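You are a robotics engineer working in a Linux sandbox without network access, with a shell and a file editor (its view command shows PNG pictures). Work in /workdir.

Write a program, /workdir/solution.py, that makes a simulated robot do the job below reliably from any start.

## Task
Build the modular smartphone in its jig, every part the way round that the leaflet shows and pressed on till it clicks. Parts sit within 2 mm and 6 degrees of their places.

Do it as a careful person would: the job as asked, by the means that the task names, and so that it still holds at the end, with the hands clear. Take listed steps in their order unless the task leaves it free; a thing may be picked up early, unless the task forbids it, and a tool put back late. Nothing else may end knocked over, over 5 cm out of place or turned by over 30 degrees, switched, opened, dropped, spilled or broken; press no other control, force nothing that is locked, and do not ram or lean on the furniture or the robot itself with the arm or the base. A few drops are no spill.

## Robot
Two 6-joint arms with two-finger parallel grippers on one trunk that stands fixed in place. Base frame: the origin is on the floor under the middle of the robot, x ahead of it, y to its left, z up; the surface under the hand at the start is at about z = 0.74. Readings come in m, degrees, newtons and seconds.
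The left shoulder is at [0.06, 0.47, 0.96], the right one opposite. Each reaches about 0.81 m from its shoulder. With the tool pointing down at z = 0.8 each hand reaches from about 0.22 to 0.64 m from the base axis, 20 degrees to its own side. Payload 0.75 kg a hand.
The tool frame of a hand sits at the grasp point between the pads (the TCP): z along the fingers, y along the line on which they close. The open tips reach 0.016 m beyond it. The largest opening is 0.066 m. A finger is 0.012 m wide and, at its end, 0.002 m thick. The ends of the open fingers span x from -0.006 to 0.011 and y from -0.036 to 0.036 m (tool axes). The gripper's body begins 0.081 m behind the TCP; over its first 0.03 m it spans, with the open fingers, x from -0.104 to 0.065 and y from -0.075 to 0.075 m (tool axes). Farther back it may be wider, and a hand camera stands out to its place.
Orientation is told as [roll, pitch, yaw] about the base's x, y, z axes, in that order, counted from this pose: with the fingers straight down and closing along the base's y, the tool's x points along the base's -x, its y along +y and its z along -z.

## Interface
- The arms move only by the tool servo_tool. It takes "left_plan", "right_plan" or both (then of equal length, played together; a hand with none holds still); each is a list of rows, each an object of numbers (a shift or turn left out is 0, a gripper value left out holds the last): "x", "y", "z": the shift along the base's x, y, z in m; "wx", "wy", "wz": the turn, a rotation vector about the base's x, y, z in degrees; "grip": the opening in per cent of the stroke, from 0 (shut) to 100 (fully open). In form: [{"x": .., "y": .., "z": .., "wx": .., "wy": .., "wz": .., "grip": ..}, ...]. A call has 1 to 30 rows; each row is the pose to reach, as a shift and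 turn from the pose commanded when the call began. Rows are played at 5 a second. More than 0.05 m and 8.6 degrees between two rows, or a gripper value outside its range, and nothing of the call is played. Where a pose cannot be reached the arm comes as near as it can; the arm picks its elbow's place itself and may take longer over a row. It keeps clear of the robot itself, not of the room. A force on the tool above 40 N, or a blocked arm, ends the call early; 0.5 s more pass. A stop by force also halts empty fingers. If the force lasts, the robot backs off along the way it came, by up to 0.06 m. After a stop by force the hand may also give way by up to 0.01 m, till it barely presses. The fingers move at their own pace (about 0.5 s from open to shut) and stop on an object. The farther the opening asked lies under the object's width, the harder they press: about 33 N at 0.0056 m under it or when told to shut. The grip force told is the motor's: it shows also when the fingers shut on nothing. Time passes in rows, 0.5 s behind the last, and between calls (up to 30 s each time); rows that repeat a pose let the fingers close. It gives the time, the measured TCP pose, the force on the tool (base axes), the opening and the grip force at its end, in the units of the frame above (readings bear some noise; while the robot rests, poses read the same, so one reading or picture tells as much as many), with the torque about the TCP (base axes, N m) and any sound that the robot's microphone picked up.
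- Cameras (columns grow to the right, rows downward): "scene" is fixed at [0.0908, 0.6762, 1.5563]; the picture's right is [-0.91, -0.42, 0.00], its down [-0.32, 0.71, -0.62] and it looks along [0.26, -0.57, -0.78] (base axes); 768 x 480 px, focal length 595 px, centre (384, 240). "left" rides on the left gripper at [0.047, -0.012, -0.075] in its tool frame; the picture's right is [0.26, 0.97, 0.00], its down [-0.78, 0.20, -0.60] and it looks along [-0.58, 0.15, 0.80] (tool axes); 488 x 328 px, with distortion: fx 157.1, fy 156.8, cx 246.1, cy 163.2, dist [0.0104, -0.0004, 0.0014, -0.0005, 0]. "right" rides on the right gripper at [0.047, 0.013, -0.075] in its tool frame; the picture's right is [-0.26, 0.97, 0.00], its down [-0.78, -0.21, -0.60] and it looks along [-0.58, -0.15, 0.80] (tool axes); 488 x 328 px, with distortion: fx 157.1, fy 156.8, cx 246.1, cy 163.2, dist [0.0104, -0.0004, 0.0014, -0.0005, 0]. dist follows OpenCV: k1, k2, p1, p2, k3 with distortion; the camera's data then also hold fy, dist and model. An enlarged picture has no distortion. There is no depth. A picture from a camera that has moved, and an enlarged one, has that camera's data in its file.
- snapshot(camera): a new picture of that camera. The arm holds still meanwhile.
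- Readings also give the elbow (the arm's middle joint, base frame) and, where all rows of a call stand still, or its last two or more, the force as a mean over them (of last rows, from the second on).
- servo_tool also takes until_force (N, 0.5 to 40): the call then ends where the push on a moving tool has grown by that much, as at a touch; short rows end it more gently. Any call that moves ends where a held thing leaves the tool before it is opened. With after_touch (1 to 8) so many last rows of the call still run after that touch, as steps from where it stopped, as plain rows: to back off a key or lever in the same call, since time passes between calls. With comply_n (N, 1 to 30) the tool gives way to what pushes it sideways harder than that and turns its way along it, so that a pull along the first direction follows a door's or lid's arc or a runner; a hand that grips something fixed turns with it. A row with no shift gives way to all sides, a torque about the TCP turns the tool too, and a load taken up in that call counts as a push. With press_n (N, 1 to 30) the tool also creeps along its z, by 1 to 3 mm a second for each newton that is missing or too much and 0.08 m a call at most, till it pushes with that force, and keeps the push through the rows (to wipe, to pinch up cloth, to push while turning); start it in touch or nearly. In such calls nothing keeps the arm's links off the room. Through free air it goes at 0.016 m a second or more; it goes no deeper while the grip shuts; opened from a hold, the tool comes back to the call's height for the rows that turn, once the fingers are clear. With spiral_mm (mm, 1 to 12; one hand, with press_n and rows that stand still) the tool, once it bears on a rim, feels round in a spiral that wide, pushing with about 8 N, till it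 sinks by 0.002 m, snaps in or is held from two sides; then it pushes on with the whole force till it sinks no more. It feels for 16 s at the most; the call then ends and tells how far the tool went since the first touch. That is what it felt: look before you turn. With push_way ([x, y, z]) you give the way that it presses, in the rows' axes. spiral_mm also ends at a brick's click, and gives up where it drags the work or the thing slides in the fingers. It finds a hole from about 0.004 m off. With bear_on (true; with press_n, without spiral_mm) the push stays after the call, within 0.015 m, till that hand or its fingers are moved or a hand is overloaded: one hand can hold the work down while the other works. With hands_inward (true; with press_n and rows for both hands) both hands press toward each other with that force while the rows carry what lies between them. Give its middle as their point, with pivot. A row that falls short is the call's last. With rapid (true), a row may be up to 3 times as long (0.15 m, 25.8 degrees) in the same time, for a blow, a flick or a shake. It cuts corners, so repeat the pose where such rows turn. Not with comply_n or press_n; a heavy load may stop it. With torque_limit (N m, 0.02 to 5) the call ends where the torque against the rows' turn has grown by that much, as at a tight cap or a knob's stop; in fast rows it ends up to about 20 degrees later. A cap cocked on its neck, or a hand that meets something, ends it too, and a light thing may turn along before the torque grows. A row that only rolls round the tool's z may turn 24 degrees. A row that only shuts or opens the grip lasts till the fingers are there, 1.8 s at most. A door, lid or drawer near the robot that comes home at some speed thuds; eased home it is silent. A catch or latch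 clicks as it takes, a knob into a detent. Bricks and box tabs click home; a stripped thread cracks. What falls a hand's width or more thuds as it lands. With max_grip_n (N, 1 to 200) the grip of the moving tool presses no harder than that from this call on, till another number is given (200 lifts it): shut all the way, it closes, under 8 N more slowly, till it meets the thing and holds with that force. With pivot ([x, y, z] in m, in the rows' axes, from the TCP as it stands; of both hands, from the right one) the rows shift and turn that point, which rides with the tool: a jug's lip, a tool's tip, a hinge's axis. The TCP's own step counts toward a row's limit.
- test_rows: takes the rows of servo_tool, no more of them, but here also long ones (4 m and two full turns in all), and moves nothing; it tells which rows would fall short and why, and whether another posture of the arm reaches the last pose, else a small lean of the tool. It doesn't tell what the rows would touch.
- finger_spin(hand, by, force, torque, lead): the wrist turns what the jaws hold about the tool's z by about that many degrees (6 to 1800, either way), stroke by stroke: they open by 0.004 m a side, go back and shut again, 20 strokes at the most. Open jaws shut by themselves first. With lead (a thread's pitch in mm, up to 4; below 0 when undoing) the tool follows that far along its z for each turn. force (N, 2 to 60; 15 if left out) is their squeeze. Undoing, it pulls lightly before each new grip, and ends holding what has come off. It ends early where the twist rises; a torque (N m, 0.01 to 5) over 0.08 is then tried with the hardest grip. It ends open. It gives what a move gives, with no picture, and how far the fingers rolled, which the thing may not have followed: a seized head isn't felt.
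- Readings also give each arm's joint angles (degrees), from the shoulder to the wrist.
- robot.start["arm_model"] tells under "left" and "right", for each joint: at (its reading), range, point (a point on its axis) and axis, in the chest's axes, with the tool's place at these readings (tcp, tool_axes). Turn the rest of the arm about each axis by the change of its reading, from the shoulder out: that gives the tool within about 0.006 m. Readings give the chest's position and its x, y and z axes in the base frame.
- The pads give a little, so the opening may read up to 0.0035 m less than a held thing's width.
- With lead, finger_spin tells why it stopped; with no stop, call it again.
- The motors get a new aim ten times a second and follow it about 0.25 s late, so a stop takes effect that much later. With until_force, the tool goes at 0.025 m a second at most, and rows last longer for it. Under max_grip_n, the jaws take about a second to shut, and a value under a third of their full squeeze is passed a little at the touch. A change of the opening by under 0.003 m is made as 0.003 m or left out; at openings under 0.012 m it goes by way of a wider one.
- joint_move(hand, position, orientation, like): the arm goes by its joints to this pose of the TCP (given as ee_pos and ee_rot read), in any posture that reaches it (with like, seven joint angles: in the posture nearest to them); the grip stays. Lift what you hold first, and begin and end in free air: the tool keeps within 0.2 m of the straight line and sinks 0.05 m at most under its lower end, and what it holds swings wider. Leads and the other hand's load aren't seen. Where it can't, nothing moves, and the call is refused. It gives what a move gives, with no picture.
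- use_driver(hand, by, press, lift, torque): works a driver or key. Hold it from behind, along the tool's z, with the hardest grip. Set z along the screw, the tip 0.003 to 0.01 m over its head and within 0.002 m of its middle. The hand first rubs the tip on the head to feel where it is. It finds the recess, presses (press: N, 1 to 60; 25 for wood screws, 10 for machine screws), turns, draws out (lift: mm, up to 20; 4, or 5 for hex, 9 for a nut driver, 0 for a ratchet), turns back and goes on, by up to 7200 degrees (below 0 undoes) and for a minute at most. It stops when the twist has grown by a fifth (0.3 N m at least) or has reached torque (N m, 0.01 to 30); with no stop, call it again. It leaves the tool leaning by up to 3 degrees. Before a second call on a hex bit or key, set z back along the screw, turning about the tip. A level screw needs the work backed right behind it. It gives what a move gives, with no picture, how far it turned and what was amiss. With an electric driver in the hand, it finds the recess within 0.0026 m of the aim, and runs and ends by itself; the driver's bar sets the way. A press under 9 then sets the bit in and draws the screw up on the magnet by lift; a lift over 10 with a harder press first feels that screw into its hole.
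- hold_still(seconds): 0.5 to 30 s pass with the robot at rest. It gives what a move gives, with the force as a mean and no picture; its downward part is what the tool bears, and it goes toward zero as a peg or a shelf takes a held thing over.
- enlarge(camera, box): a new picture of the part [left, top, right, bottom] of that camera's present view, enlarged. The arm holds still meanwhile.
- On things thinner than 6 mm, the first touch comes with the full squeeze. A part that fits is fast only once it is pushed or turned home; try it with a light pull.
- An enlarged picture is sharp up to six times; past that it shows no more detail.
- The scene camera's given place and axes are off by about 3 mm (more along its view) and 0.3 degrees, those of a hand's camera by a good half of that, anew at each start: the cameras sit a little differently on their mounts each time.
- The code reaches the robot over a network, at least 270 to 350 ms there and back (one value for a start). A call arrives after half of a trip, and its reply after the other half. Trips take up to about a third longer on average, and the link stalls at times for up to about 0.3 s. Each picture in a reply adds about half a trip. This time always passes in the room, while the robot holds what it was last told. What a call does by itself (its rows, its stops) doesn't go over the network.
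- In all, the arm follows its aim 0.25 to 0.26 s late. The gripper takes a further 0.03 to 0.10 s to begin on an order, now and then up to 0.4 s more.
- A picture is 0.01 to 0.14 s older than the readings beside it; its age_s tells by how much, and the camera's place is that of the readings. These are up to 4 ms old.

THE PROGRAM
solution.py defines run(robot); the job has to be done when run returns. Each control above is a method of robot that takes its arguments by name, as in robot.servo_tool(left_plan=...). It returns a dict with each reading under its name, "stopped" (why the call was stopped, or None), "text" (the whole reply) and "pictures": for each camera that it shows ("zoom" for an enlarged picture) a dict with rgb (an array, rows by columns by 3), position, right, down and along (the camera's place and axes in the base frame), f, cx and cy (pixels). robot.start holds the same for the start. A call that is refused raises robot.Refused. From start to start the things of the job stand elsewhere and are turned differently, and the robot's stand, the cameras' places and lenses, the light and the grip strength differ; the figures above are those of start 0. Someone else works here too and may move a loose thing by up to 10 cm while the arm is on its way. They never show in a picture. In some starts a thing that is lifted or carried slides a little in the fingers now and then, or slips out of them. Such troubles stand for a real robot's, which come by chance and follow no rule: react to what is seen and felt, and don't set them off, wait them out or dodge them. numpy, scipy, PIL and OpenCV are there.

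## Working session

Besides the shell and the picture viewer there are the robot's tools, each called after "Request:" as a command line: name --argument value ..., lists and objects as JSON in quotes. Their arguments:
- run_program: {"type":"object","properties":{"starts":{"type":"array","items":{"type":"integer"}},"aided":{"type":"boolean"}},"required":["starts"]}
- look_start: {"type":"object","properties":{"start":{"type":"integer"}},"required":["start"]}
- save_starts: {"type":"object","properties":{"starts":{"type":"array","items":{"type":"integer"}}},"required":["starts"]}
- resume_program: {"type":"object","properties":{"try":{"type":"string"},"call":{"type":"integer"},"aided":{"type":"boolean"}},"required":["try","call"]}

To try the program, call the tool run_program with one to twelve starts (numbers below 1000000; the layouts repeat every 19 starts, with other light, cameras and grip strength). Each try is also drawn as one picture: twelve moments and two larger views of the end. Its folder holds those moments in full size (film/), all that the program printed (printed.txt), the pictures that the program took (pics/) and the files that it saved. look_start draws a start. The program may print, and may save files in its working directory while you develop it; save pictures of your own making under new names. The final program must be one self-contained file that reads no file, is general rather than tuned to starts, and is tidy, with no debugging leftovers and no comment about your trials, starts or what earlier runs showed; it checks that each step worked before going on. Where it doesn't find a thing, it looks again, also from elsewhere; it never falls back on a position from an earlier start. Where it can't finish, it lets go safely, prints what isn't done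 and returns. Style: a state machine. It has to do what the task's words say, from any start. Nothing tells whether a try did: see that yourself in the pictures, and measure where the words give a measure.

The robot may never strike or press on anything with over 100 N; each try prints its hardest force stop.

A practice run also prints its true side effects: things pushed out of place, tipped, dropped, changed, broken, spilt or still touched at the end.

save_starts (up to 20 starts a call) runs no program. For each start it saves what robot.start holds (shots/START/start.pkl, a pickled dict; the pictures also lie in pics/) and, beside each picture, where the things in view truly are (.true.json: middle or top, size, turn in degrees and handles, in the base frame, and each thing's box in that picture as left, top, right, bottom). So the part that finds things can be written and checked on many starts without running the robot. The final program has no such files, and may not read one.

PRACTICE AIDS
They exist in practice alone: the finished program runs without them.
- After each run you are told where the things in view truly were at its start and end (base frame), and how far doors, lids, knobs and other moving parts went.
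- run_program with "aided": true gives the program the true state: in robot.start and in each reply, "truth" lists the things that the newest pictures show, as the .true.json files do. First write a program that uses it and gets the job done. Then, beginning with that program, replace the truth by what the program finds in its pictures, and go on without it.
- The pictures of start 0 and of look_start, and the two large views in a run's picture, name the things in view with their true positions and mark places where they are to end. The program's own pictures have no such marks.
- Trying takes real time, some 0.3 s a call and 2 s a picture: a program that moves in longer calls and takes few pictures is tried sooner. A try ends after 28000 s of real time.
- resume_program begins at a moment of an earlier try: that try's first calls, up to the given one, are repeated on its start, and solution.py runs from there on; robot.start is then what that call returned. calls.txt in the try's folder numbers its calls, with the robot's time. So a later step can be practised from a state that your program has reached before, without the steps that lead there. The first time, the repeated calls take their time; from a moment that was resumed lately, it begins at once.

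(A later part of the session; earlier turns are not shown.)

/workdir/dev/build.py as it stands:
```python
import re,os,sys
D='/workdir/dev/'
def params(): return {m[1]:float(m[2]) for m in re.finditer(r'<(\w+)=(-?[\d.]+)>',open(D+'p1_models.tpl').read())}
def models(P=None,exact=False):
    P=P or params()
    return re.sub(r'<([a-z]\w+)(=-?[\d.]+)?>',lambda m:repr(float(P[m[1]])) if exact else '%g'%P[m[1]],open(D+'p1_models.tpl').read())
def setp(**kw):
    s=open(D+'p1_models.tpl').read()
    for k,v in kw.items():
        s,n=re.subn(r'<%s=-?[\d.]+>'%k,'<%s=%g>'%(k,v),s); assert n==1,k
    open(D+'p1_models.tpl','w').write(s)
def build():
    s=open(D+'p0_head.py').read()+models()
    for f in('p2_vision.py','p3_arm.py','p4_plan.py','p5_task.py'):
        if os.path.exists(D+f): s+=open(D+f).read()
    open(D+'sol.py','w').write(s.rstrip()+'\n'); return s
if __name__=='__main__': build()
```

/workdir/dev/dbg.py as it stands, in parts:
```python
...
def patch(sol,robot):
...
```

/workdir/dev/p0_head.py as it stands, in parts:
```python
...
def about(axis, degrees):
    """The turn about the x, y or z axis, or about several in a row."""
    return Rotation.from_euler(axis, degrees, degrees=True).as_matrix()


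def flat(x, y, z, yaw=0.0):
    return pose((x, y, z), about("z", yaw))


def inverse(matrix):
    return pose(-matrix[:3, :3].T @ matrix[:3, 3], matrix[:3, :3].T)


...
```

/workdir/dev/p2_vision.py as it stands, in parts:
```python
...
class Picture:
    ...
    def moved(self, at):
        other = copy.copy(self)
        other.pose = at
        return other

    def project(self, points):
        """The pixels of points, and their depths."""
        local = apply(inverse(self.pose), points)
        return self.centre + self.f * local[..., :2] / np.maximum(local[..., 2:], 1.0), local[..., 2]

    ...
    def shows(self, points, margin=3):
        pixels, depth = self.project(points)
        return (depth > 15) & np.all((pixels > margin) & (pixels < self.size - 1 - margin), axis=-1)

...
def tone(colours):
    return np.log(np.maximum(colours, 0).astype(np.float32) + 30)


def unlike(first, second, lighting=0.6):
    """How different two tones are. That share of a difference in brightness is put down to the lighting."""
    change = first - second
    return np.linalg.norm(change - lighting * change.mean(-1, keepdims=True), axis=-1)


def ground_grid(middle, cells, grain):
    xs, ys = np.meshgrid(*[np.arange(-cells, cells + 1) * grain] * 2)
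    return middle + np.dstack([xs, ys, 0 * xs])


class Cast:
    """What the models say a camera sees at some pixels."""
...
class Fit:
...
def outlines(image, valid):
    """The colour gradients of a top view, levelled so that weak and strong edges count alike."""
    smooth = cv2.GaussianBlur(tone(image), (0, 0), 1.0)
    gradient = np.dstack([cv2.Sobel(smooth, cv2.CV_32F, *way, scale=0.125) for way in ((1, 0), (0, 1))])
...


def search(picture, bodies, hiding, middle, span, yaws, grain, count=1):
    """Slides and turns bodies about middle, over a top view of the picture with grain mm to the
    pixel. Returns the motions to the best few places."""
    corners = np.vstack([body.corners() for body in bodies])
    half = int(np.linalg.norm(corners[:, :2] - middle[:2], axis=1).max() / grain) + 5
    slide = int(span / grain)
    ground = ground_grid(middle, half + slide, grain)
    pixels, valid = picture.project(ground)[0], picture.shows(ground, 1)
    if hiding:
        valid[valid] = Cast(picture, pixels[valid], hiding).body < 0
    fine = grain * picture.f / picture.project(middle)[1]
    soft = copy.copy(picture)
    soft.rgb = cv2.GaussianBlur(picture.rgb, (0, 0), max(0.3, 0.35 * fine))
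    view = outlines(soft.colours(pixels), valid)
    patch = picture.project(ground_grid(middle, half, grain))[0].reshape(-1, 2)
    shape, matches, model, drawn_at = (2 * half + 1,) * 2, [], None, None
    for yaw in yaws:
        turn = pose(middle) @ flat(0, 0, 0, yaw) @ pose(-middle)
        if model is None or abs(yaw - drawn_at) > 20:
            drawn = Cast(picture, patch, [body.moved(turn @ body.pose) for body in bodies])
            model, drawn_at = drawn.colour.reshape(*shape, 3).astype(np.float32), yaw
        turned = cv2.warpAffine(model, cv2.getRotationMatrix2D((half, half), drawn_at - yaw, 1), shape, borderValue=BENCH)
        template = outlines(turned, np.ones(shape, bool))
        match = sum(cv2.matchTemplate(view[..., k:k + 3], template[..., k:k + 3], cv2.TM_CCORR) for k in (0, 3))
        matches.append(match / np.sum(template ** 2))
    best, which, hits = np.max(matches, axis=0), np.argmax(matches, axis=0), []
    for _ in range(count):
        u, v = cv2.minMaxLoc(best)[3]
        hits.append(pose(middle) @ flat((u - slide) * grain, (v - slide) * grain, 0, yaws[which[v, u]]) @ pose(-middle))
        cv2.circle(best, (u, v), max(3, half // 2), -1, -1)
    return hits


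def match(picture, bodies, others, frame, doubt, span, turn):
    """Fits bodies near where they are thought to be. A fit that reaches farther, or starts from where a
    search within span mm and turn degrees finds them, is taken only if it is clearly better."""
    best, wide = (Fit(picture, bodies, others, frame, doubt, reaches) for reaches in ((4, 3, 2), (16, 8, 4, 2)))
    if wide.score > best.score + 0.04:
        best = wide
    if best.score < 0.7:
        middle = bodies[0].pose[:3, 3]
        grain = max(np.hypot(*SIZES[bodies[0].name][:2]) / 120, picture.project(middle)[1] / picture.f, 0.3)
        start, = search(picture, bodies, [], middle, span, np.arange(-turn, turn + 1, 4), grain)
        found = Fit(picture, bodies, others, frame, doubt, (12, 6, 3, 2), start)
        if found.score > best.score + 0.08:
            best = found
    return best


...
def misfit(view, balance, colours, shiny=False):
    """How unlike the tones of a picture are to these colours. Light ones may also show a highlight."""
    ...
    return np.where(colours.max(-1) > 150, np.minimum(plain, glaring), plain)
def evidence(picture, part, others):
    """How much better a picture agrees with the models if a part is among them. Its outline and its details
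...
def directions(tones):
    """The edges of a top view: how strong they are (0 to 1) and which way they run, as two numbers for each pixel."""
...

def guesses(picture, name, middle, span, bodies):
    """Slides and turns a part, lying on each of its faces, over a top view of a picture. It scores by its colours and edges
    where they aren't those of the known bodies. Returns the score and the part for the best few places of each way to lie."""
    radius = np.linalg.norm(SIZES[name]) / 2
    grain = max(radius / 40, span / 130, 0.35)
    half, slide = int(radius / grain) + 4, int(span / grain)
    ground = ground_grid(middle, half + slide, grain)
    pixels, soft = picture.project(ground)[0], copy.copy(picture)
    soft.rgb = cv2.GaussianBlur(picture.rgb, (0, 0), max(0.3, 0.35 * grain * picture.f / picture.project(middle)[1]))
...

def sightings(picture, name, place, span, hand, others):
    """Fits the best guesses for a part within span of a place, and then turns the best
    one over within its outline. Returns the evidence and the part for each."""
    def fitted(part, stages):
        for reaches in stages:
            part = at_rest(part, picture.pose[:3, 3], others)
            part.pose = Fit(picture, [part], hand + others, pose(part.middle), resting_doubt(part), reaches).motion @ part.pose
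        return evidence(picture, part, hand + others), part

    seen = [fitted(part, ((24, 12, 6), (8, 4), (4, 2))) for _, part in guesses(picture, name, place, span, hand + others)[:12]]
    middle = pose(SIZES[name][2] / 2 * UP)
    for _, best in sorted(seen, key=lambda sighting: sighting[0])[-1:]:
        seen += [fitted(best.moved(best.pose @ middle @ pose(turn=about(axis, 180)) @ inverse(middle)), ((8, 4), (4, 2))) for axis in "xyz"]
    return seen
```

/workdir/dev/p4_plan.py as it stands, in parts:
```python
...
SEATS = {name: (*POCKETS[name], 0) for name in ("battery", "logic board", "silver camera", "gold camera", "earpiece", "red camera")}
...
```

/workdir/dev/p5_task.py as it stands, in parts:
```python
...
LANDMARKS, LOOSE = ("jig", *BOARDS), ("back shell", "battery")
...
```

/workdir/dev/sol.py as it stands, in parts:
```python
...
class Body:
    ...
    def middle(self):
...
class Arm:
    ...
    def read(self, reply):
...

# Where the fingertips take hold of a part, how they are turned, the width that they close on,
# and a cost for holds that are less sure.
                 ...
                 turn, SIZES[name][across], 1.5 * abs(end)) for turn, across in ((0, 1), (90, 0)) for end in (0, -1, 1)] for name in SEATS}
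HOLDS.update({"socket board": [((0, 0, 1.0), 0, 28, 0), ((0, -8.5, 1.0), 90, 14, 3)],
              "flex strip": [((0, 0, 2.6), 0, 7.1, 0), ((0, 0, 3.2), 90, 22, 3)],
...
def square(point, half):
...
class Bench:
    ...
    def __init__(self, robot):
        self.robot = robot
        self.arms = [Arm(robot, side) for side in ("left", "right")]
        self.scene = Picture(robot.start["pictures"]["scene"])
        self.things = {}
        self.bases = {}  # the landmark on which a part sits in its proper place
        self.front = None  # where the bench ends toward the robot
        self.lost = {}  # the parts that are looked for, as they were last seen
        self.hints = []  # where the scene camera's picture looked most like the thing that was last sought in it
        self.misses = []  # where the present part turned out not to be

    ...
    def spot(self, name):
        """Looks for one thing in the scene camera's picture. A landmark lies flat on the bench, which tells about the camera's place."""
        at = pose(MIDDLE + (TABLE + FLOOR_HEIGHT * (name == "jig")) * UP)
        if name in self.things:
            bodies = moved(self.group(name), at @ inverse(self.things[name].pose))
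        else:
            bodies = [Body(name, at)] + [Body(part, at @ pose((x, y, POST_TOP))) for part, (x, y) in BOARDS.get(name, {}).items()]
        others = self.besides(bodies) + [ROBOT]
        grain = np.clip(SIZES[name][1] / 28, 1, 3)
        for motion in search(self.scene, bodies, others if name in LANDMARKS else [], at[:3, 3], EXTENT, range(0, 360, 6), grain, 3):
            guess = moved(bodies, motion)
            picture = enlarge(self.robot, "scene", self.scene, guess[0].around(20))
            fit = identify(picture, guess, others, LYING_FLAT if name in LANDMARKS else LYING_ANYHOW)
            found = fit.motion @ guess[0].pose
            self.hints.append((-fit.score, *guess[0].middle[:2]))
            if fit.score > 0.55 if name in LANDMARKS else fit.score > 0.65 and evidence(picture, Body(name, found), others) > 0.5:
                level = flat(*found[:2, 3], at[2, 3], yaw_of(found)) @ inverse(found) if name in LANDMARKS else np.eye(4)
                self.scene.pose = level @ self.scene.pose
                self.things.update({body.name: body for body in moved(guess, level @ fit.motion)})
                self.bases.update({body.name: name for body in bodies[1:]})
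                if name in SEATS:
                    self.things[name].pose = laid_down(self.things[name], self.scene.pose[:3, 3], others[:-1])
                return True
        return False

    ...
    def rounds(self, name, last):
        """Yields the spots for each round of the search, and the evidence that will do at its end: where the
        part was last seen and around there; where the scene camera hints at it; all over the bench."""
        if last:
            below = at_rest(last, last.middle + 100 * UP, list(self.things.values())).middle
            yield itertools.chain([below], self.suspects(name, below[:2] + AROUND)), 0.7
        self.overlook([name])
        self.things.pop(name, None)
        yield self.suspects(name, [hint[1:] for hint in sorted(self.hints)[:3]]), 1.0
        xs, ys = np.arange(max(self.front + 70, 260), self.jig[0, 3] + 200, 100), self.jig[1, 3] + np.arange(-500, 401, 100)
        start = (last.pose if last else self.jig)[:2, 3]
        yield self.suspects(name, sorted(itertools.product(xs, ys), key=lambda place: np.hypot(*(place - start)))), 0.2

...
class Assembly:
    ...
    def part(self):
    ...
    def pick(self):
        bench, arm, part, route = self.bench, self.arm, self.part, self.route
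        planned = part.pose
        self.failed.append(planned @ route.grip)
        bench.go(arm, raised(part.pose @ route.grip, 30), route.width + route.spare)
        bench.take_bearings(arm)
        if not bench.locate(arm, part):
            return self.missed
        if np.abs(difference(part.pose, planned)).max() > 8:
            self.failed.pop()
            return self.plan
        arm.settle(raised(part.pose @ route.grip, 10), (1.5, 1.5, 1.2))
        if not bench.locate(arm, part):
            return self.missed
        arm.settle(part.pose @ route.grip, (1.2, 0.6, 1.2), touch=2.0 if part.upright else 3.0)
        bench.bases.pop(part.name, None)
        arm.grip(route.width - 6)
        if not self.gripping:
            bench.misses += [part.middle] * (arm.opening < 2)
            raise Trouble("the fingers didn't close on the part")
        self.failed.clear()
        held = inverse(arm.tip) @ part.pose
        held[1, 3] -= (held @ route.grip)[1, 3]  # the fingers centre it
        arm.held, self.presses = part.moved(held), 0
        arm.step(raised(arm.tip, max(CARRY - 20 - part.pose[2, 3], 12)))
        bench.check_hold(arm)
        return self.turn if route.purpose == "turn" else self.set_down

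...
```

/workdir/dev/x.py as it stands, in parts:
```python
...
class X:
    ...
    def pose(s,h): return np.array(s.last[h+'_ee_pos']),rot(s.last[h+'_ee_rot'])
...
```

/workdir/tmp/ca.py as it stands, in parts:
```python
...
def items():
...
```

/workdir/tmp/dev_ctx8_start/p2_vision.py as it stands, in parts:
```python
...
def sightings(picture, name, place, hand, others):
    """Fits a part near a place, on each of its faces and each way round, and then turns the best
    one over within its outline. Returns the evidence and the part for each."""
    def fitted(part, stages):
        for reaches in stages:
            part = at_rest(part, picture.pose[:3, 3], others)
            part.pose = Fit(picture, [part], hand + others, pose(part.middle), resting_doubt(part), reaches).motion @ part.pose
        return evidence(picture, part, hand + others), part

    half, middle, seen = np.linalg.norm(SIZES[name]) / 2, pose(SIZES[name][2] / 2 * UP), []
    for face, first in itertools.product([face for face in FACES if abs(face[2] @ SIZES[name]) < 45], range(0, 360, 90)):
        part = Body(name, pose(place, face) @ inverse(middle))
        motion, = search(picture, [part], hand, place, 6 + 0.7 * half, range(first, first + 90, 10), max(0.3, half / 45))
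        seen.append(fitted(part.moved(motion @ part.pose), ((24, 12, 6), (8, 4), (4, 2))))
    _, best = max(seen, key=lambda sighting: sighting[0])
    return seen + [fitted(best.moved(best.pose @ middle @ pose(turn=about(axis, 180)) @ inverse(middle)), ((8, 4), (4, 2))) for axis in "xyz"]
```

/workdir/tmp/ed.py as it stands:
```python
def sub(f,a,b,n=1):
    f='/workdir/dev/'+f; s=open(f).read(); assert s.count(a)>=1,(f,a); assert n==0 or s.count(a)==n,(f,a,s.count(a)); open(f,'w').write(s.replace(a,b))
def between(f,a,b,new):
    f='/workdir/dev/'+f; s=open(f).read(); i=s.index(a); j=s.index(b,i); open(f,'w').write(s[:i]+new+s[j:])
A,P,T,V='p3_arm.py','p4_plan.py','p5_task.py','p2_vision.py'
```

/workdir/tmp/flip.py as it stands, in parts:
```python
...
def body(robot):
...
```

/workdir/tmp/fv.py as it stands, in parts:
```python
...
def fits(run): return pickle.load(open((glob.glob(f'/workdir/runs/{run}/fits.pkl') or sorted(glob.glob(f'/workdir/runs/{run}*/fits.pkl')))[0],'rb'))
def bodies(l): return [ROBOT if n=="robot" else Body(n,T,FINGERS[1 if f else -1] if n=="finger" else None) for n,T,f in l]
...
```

```bash
cd /workdir/tmp; cat > e12.py <<'EOF'
from ed import *
between(V,'def guesses(','def sightings(','''class TopView:
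    """A picture laid flat within span of a place, to look in it for a part of that radius. What counts
    are the colours and edges that the known bodies don't account for."""

    def __init__(self, picture, bodies, middle, span, radius):
        self.picture, self.grain = picture, max(radius / 40, span / 130, 0.35)
        self.half, self.slide = int(radius / self.grain) + 4, int(span / self.grain)
        self.patch = picture.project(ground_grid(middle, self.half, self.grain))[0]
        ground = ground_grid(middle, self.half + self.slide, self.grain)
        pixels = picture.project(ground)[0]
        bare = Cast(picture, pixels.reshape(-1, 2), bodies)
        hidden = np.isin(bare.body, [number for number, body in enumerate(bodies) if body.name == "finger"])
        self.shown = picture.shows(ground, 1) & ~hidden.reshape(ground.shape[:2])
        self.view, model = tone(picture.softened(middle, self.grain).colours(pixels)), tone(bare.colour.reshape(ground.shape))
        self.balance = np.median((self.view - model)[self.shown | ~self.shown.any()], axis=0)
        play = max(int(1 / self.grain), 1)
        shifts = itertools.product((-play, 0, play), repeat=2)
        self.oddness = np.min([unlike(self.view, np.roll(model, shift, (0, 1)) + self.balance) for shift in shifts], axis=0)
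        known = cv2.dilate(np.hypot(*directions(model)), np.ones((2 * play + 1,) * 2))
        self.edges = [layer * self.shown * (1 - 0.7 * known) for layer in directions(self.view)]
        self.gains = {}

    def gain(self, colour):
        """How much better a colour suits each pixel than that of the known bodies."""
        if tuple(colour) not in self.gains:
            misfits = misfit(self.view, self.balance, colour, shiny=np.ptp(colour) < 10 and colour[0] > 110)
            self.gains[tuple(colour)] = self.shown * (np.clip(4 * (self.oddness - misfits), -1, 1) - np.minimum(misfits, 0.4))
        return self.gains[tuple(colour)]

    def scores(self, part):
        """How well a part suits the picture at each shift from the middle."""
        drawn = Cast(self.picture, self.patch.reshape(-1, 2), [part])
        colours = np.where(drawn.body[:, None] < 0, 999, drawn.colour.round()).reshape(*self.patch.shape[:2], 3)
        outline, area = directions(tone(colours)), np.sum(drawn.body == 0)
        layers = [(edges, 2 * own / np.sum(np.square(outline))) for edges, own in zip(self.edges, outline)]
        for colour, count in zip(*np.unique(drawn.colour[drawn.body == 0].round(), axis=0, return_counts=True)):
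            if count > 0.04 * area:
                layers.append((self.gain(colour), np.all(colours == colour, axis=2) / area))
        return sum(cv2.matchTemplate(np.float32(layer), np.float32(template), cv2.TM_CCORR) for layer, template in layers)


def guesses(picture, name, middle, span, bodies):
    """Slides and turns a part, lying on each of its faces, within span of a place. Returns it in the likeliest poses, the best first."""
    size, found = SIZES[name], []
    view = TopView(picture, bodies, middle, span, np.linalg.norm(size) / 2)
    yaws = np.arange(0, 90, 15 if np.linalg.norm(size) < 32 else 6)
    for face, quarter in itertools.product([face for face in FACES[:3] + FACES[4:5] if abs(face[2] @ size) < 45], range(0, 360, 90)):
        parts = [Body(name, pose(middle, about("z", quarter + yaw) @ face) @ pose(-size[2] / 2 * UP)) for yaw in yaws]
        for score, shift, which in peaks([view.scores(part) for part in parts], 3, view.half):
            found.append((score, parts[which].moved(flat(*shift * view.grain, 0) @ parts[which].pose)))
    return [part for _, part in sorted(found, key=lambda guess: -guess[0])]


''')
sub(V,'for _, part in guesses(picture','for part in guesses(picture')
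sub(V,'''    for _, best in sorted(seen, key=lambda sighting: sighting[0])[-1:]:
        seen += [fitted(best.moved(best.pose @ middle @ pose(turn=about(axis, 180)) @ inverse(middle)), ((8, 4), (4, 2))) for axis in "xyz"]
    return seen
''','''    _, best = max(seen, key=lambda sighting: sighting[0])
    return seen + [fitted(best.moved(best.pose @ middle @ pose(turn=about(axis, 180)) @ inverse(middle)), ((8, 4), (4, 2))) for axis in "xyz"]
''')
sub(V,'''    def project(self, points):''','''    def softened(self, place, grain):
        """A copy that shows no detail finer than grain mm at that place."""
        other = copy.copy(self)
        other.rgb = cv2.GaussianBlur(self.rgb, (0, 0), max(0.3, 0.35 * grain * self.f / self.project(place)[1]))
        return other

    def project(self, points):''')
sub(V,'''    fine = grain * picture.f / picture.project(middle)[1]
    soft = copy.copy(picture)
    soft.rgb = cv2.GaussianBlur(picture.rgb, (0, 0), max(0.3, 0.35 * fine))
    view = outlines(soft.colours(pixels), valid)
''','''    view = outlines(picture.softened(middle, grain).colours(pixels), valid)
''')
between(V,'    best, which, hits = np.max(matches','def match(','''    return [pose(middle) @ flat(*shift * grain, 0, yaws[which]) @ pose(-middle) for _, shift, which in peaks(matches, count, max(3, half // 2))]


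''')
sub(V,'def search(picture','''def peaks(maps, count, apart):
    """Yields the highest values in some maps that are so many pixels apart, each with its shift from the middle and the number of its map."""
    best, which = np.max(maps, axis=0), np.argmax(maps, axis=0)
    for _ in range(count):
        _, value, _, (u, v) = cv2.minMaxLoc(best)
        yield value, np.array([u, v]) - len(best) // 2, which[v, u]
        cv2.circle(best, (u, v), apart, -9, -1)


def search(picture''')
between(P,'# Where the fingertips take hold','HOLDS.update','''
def box_holds(name):
    """Holds across a box's width and across its length: in the middle, or toward an end where something is in the way."""
    size = SIZES[name]
    height = 2.2 if name == "battery" else 1.0 if size[2] < 4 else 1.6
    return [(height * UP + end * min(size[1 - across] / 2 - 1, 6) * np.eye(3)[1 - across], turn, size[across], 1.5 * abs(end))
            for turn, across in ((0, 1), (90, 0)) for end in (0, -1, 1)]


# Where the fingertips take hold of a part, how they are turned, the width that they close on,
# and a cost for holds that are less sure.
HOLDS = {name: box_holds(name) for name in SEATS}
''')
sub(T,'''            bench.misses += [part.middle] * (arm.opening < 2)
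''','''            if arm.opening < 2:
                bench.misses.append(part.middle)
''')
sub(T,'self.hints.append((-fit.score, *guess[0].middle[:2]))','self.hints.append((fit.score, *guess[0].middle[:2]))')
sub(T,'[hint[1:] for hint in sorted(self.hints)[:3]]','[place for _, *place in sorted(self.hints, reverse=True)[:3]]')
sub(T,"self.hints = []  # where the scene camera's picture looked most like the thing that was last sought in it","self.hints = []  # the score and the place of each fit in the scene camera's latest search")
sub(T,'''            if fit.score > 0.55 if name in LANDMARKS else fit.score > 0.65 and evidence(picture, Body(name, found), others) > 0.5:
''','''            if fit.score > 0.55 and (name in LANDMARKS or fit.score > 0.65 and evidence(picture, Body(name, found), others) > 0.5):
''')
EOF
python e12.py; python mkset.py set1.pkl 034_start44 034_start45; sed -i 's/G=guesses(p,d\[.name.\],m,span,h+o);/G=[(0,q) for q in guesses(p,d["name"],m,span,h+o)];/' gt.py; (python gs.py close 0; python gs.py close 1; python gr.py close; python gs.py wide 0; python gs.py wide 1; python gr.py wide) 2>&1 | tail -12
cat > sc.py <<'EOF'
# evidence of the scene camera's fits of the loose things
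from fv import *
for run in sys.argv[1:]:
    FF=fits(run); by={}
    for i,F in enumerate(FF[0]):
        if F['cam'][2][2,3]>1200 and F['bodies'][0][0] in SEATS and F['score']>by.get(F['n'],(0,0))[0]: by[F['n']]=(F['score'],i)
    o2=[]
    for n,(s,i) in by.items():
        F,p,b,o=view(FF,i); q=b[0].moved(F['motion']@b[0].pose)
        if s>.5: o2.append('%s@%d %.2f e%.2f'%(q.name[:5],n,s,evidence(p,q,o)))
    print(run,o2)
EOF
python sc.py $(ls ../runs/*/fits.pkl | cut -d/ -f3 | tail -8)
```

```text
Counter({('pick', 'pos'): 12, ('close', 'pos'): 7, ('wide', 'pos'): 7, ('close', 'neg'): 2, ('wide', 'neg'): 1})
3.3 s each
3.0 s each
1 battery 15 0.65/167/6 0.38/16/4 0.32/167/6 -0.55/11/6
2 battery 15 0.53/167/6 0.46/16/4 0.36/167/6 -0.35/13/7
14 battery 17 1.57/163/4 1.51/17/3 1.12/17/2 0.89/163/4
good 3 of 6 [(1.51, 16, 'batt', 17), (2.51, 28, 'logi', 0), (2.73, 22, 'batt', 10)]
neg 2 [(-0.63, 15, 'batt'), (-1.25, 0, 'batt')]
2.5 s each
3.5 s each
good 7 of 7 [(2.67, 17, 'batt', 17), (2.67, 27, 'logi', 0), (2.68, 21, 'batt', 10), (2.75, 5, 'batt', 15), (2.76, 18, 'batt', 17), (2.77, 10, 'logi', 0), (2.79, 4, 'batt', 15)]
neg 1 [(-1.15, 3, 'batt')]
029_start21 ['back @7 0.91 e1.99', 'batte@8 0.90 e2.31']
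029_start27 ['back @7 0.81 e2.47', 'batte@8 1.00 e2.76']
030_start12 ['back @5 0.97 e2.78', 'batte@6 0.99 e2.45']
030_start14 ['batte@12 1.00 e2.64', 'back @17 1.00 e3.12']
030_start27 ['back @7 0.81 e2.46', 'batte@8 1.00 e2.76']
030_start3 ['back @5 0.96 e2.63', 'batte@6 0.92 e2.35']
034_start44 []
034_start45 []
```

```bash
cd /workdir; python dev/build.py; cp dev/sol.py solution.py; wc solution.py; python -c "
import ast,sys
src=open('solution.py').read()
t=ast.parse(src)
print([ (n.names[0].name if isinstance(n,ast.Import) else n.module) for n in ast.walk(t) if isinstance(n,(ast.Import,ast.ImportFrom))])
"; grep -n "open(\|truth\|pickle" solution.py | head
```

```text
 1749 11882 92684 solution.py
['copy', 'itertools', 'cv2', 'numpy', 'scipy.spatial', 'scipy.spatial.transform']
```

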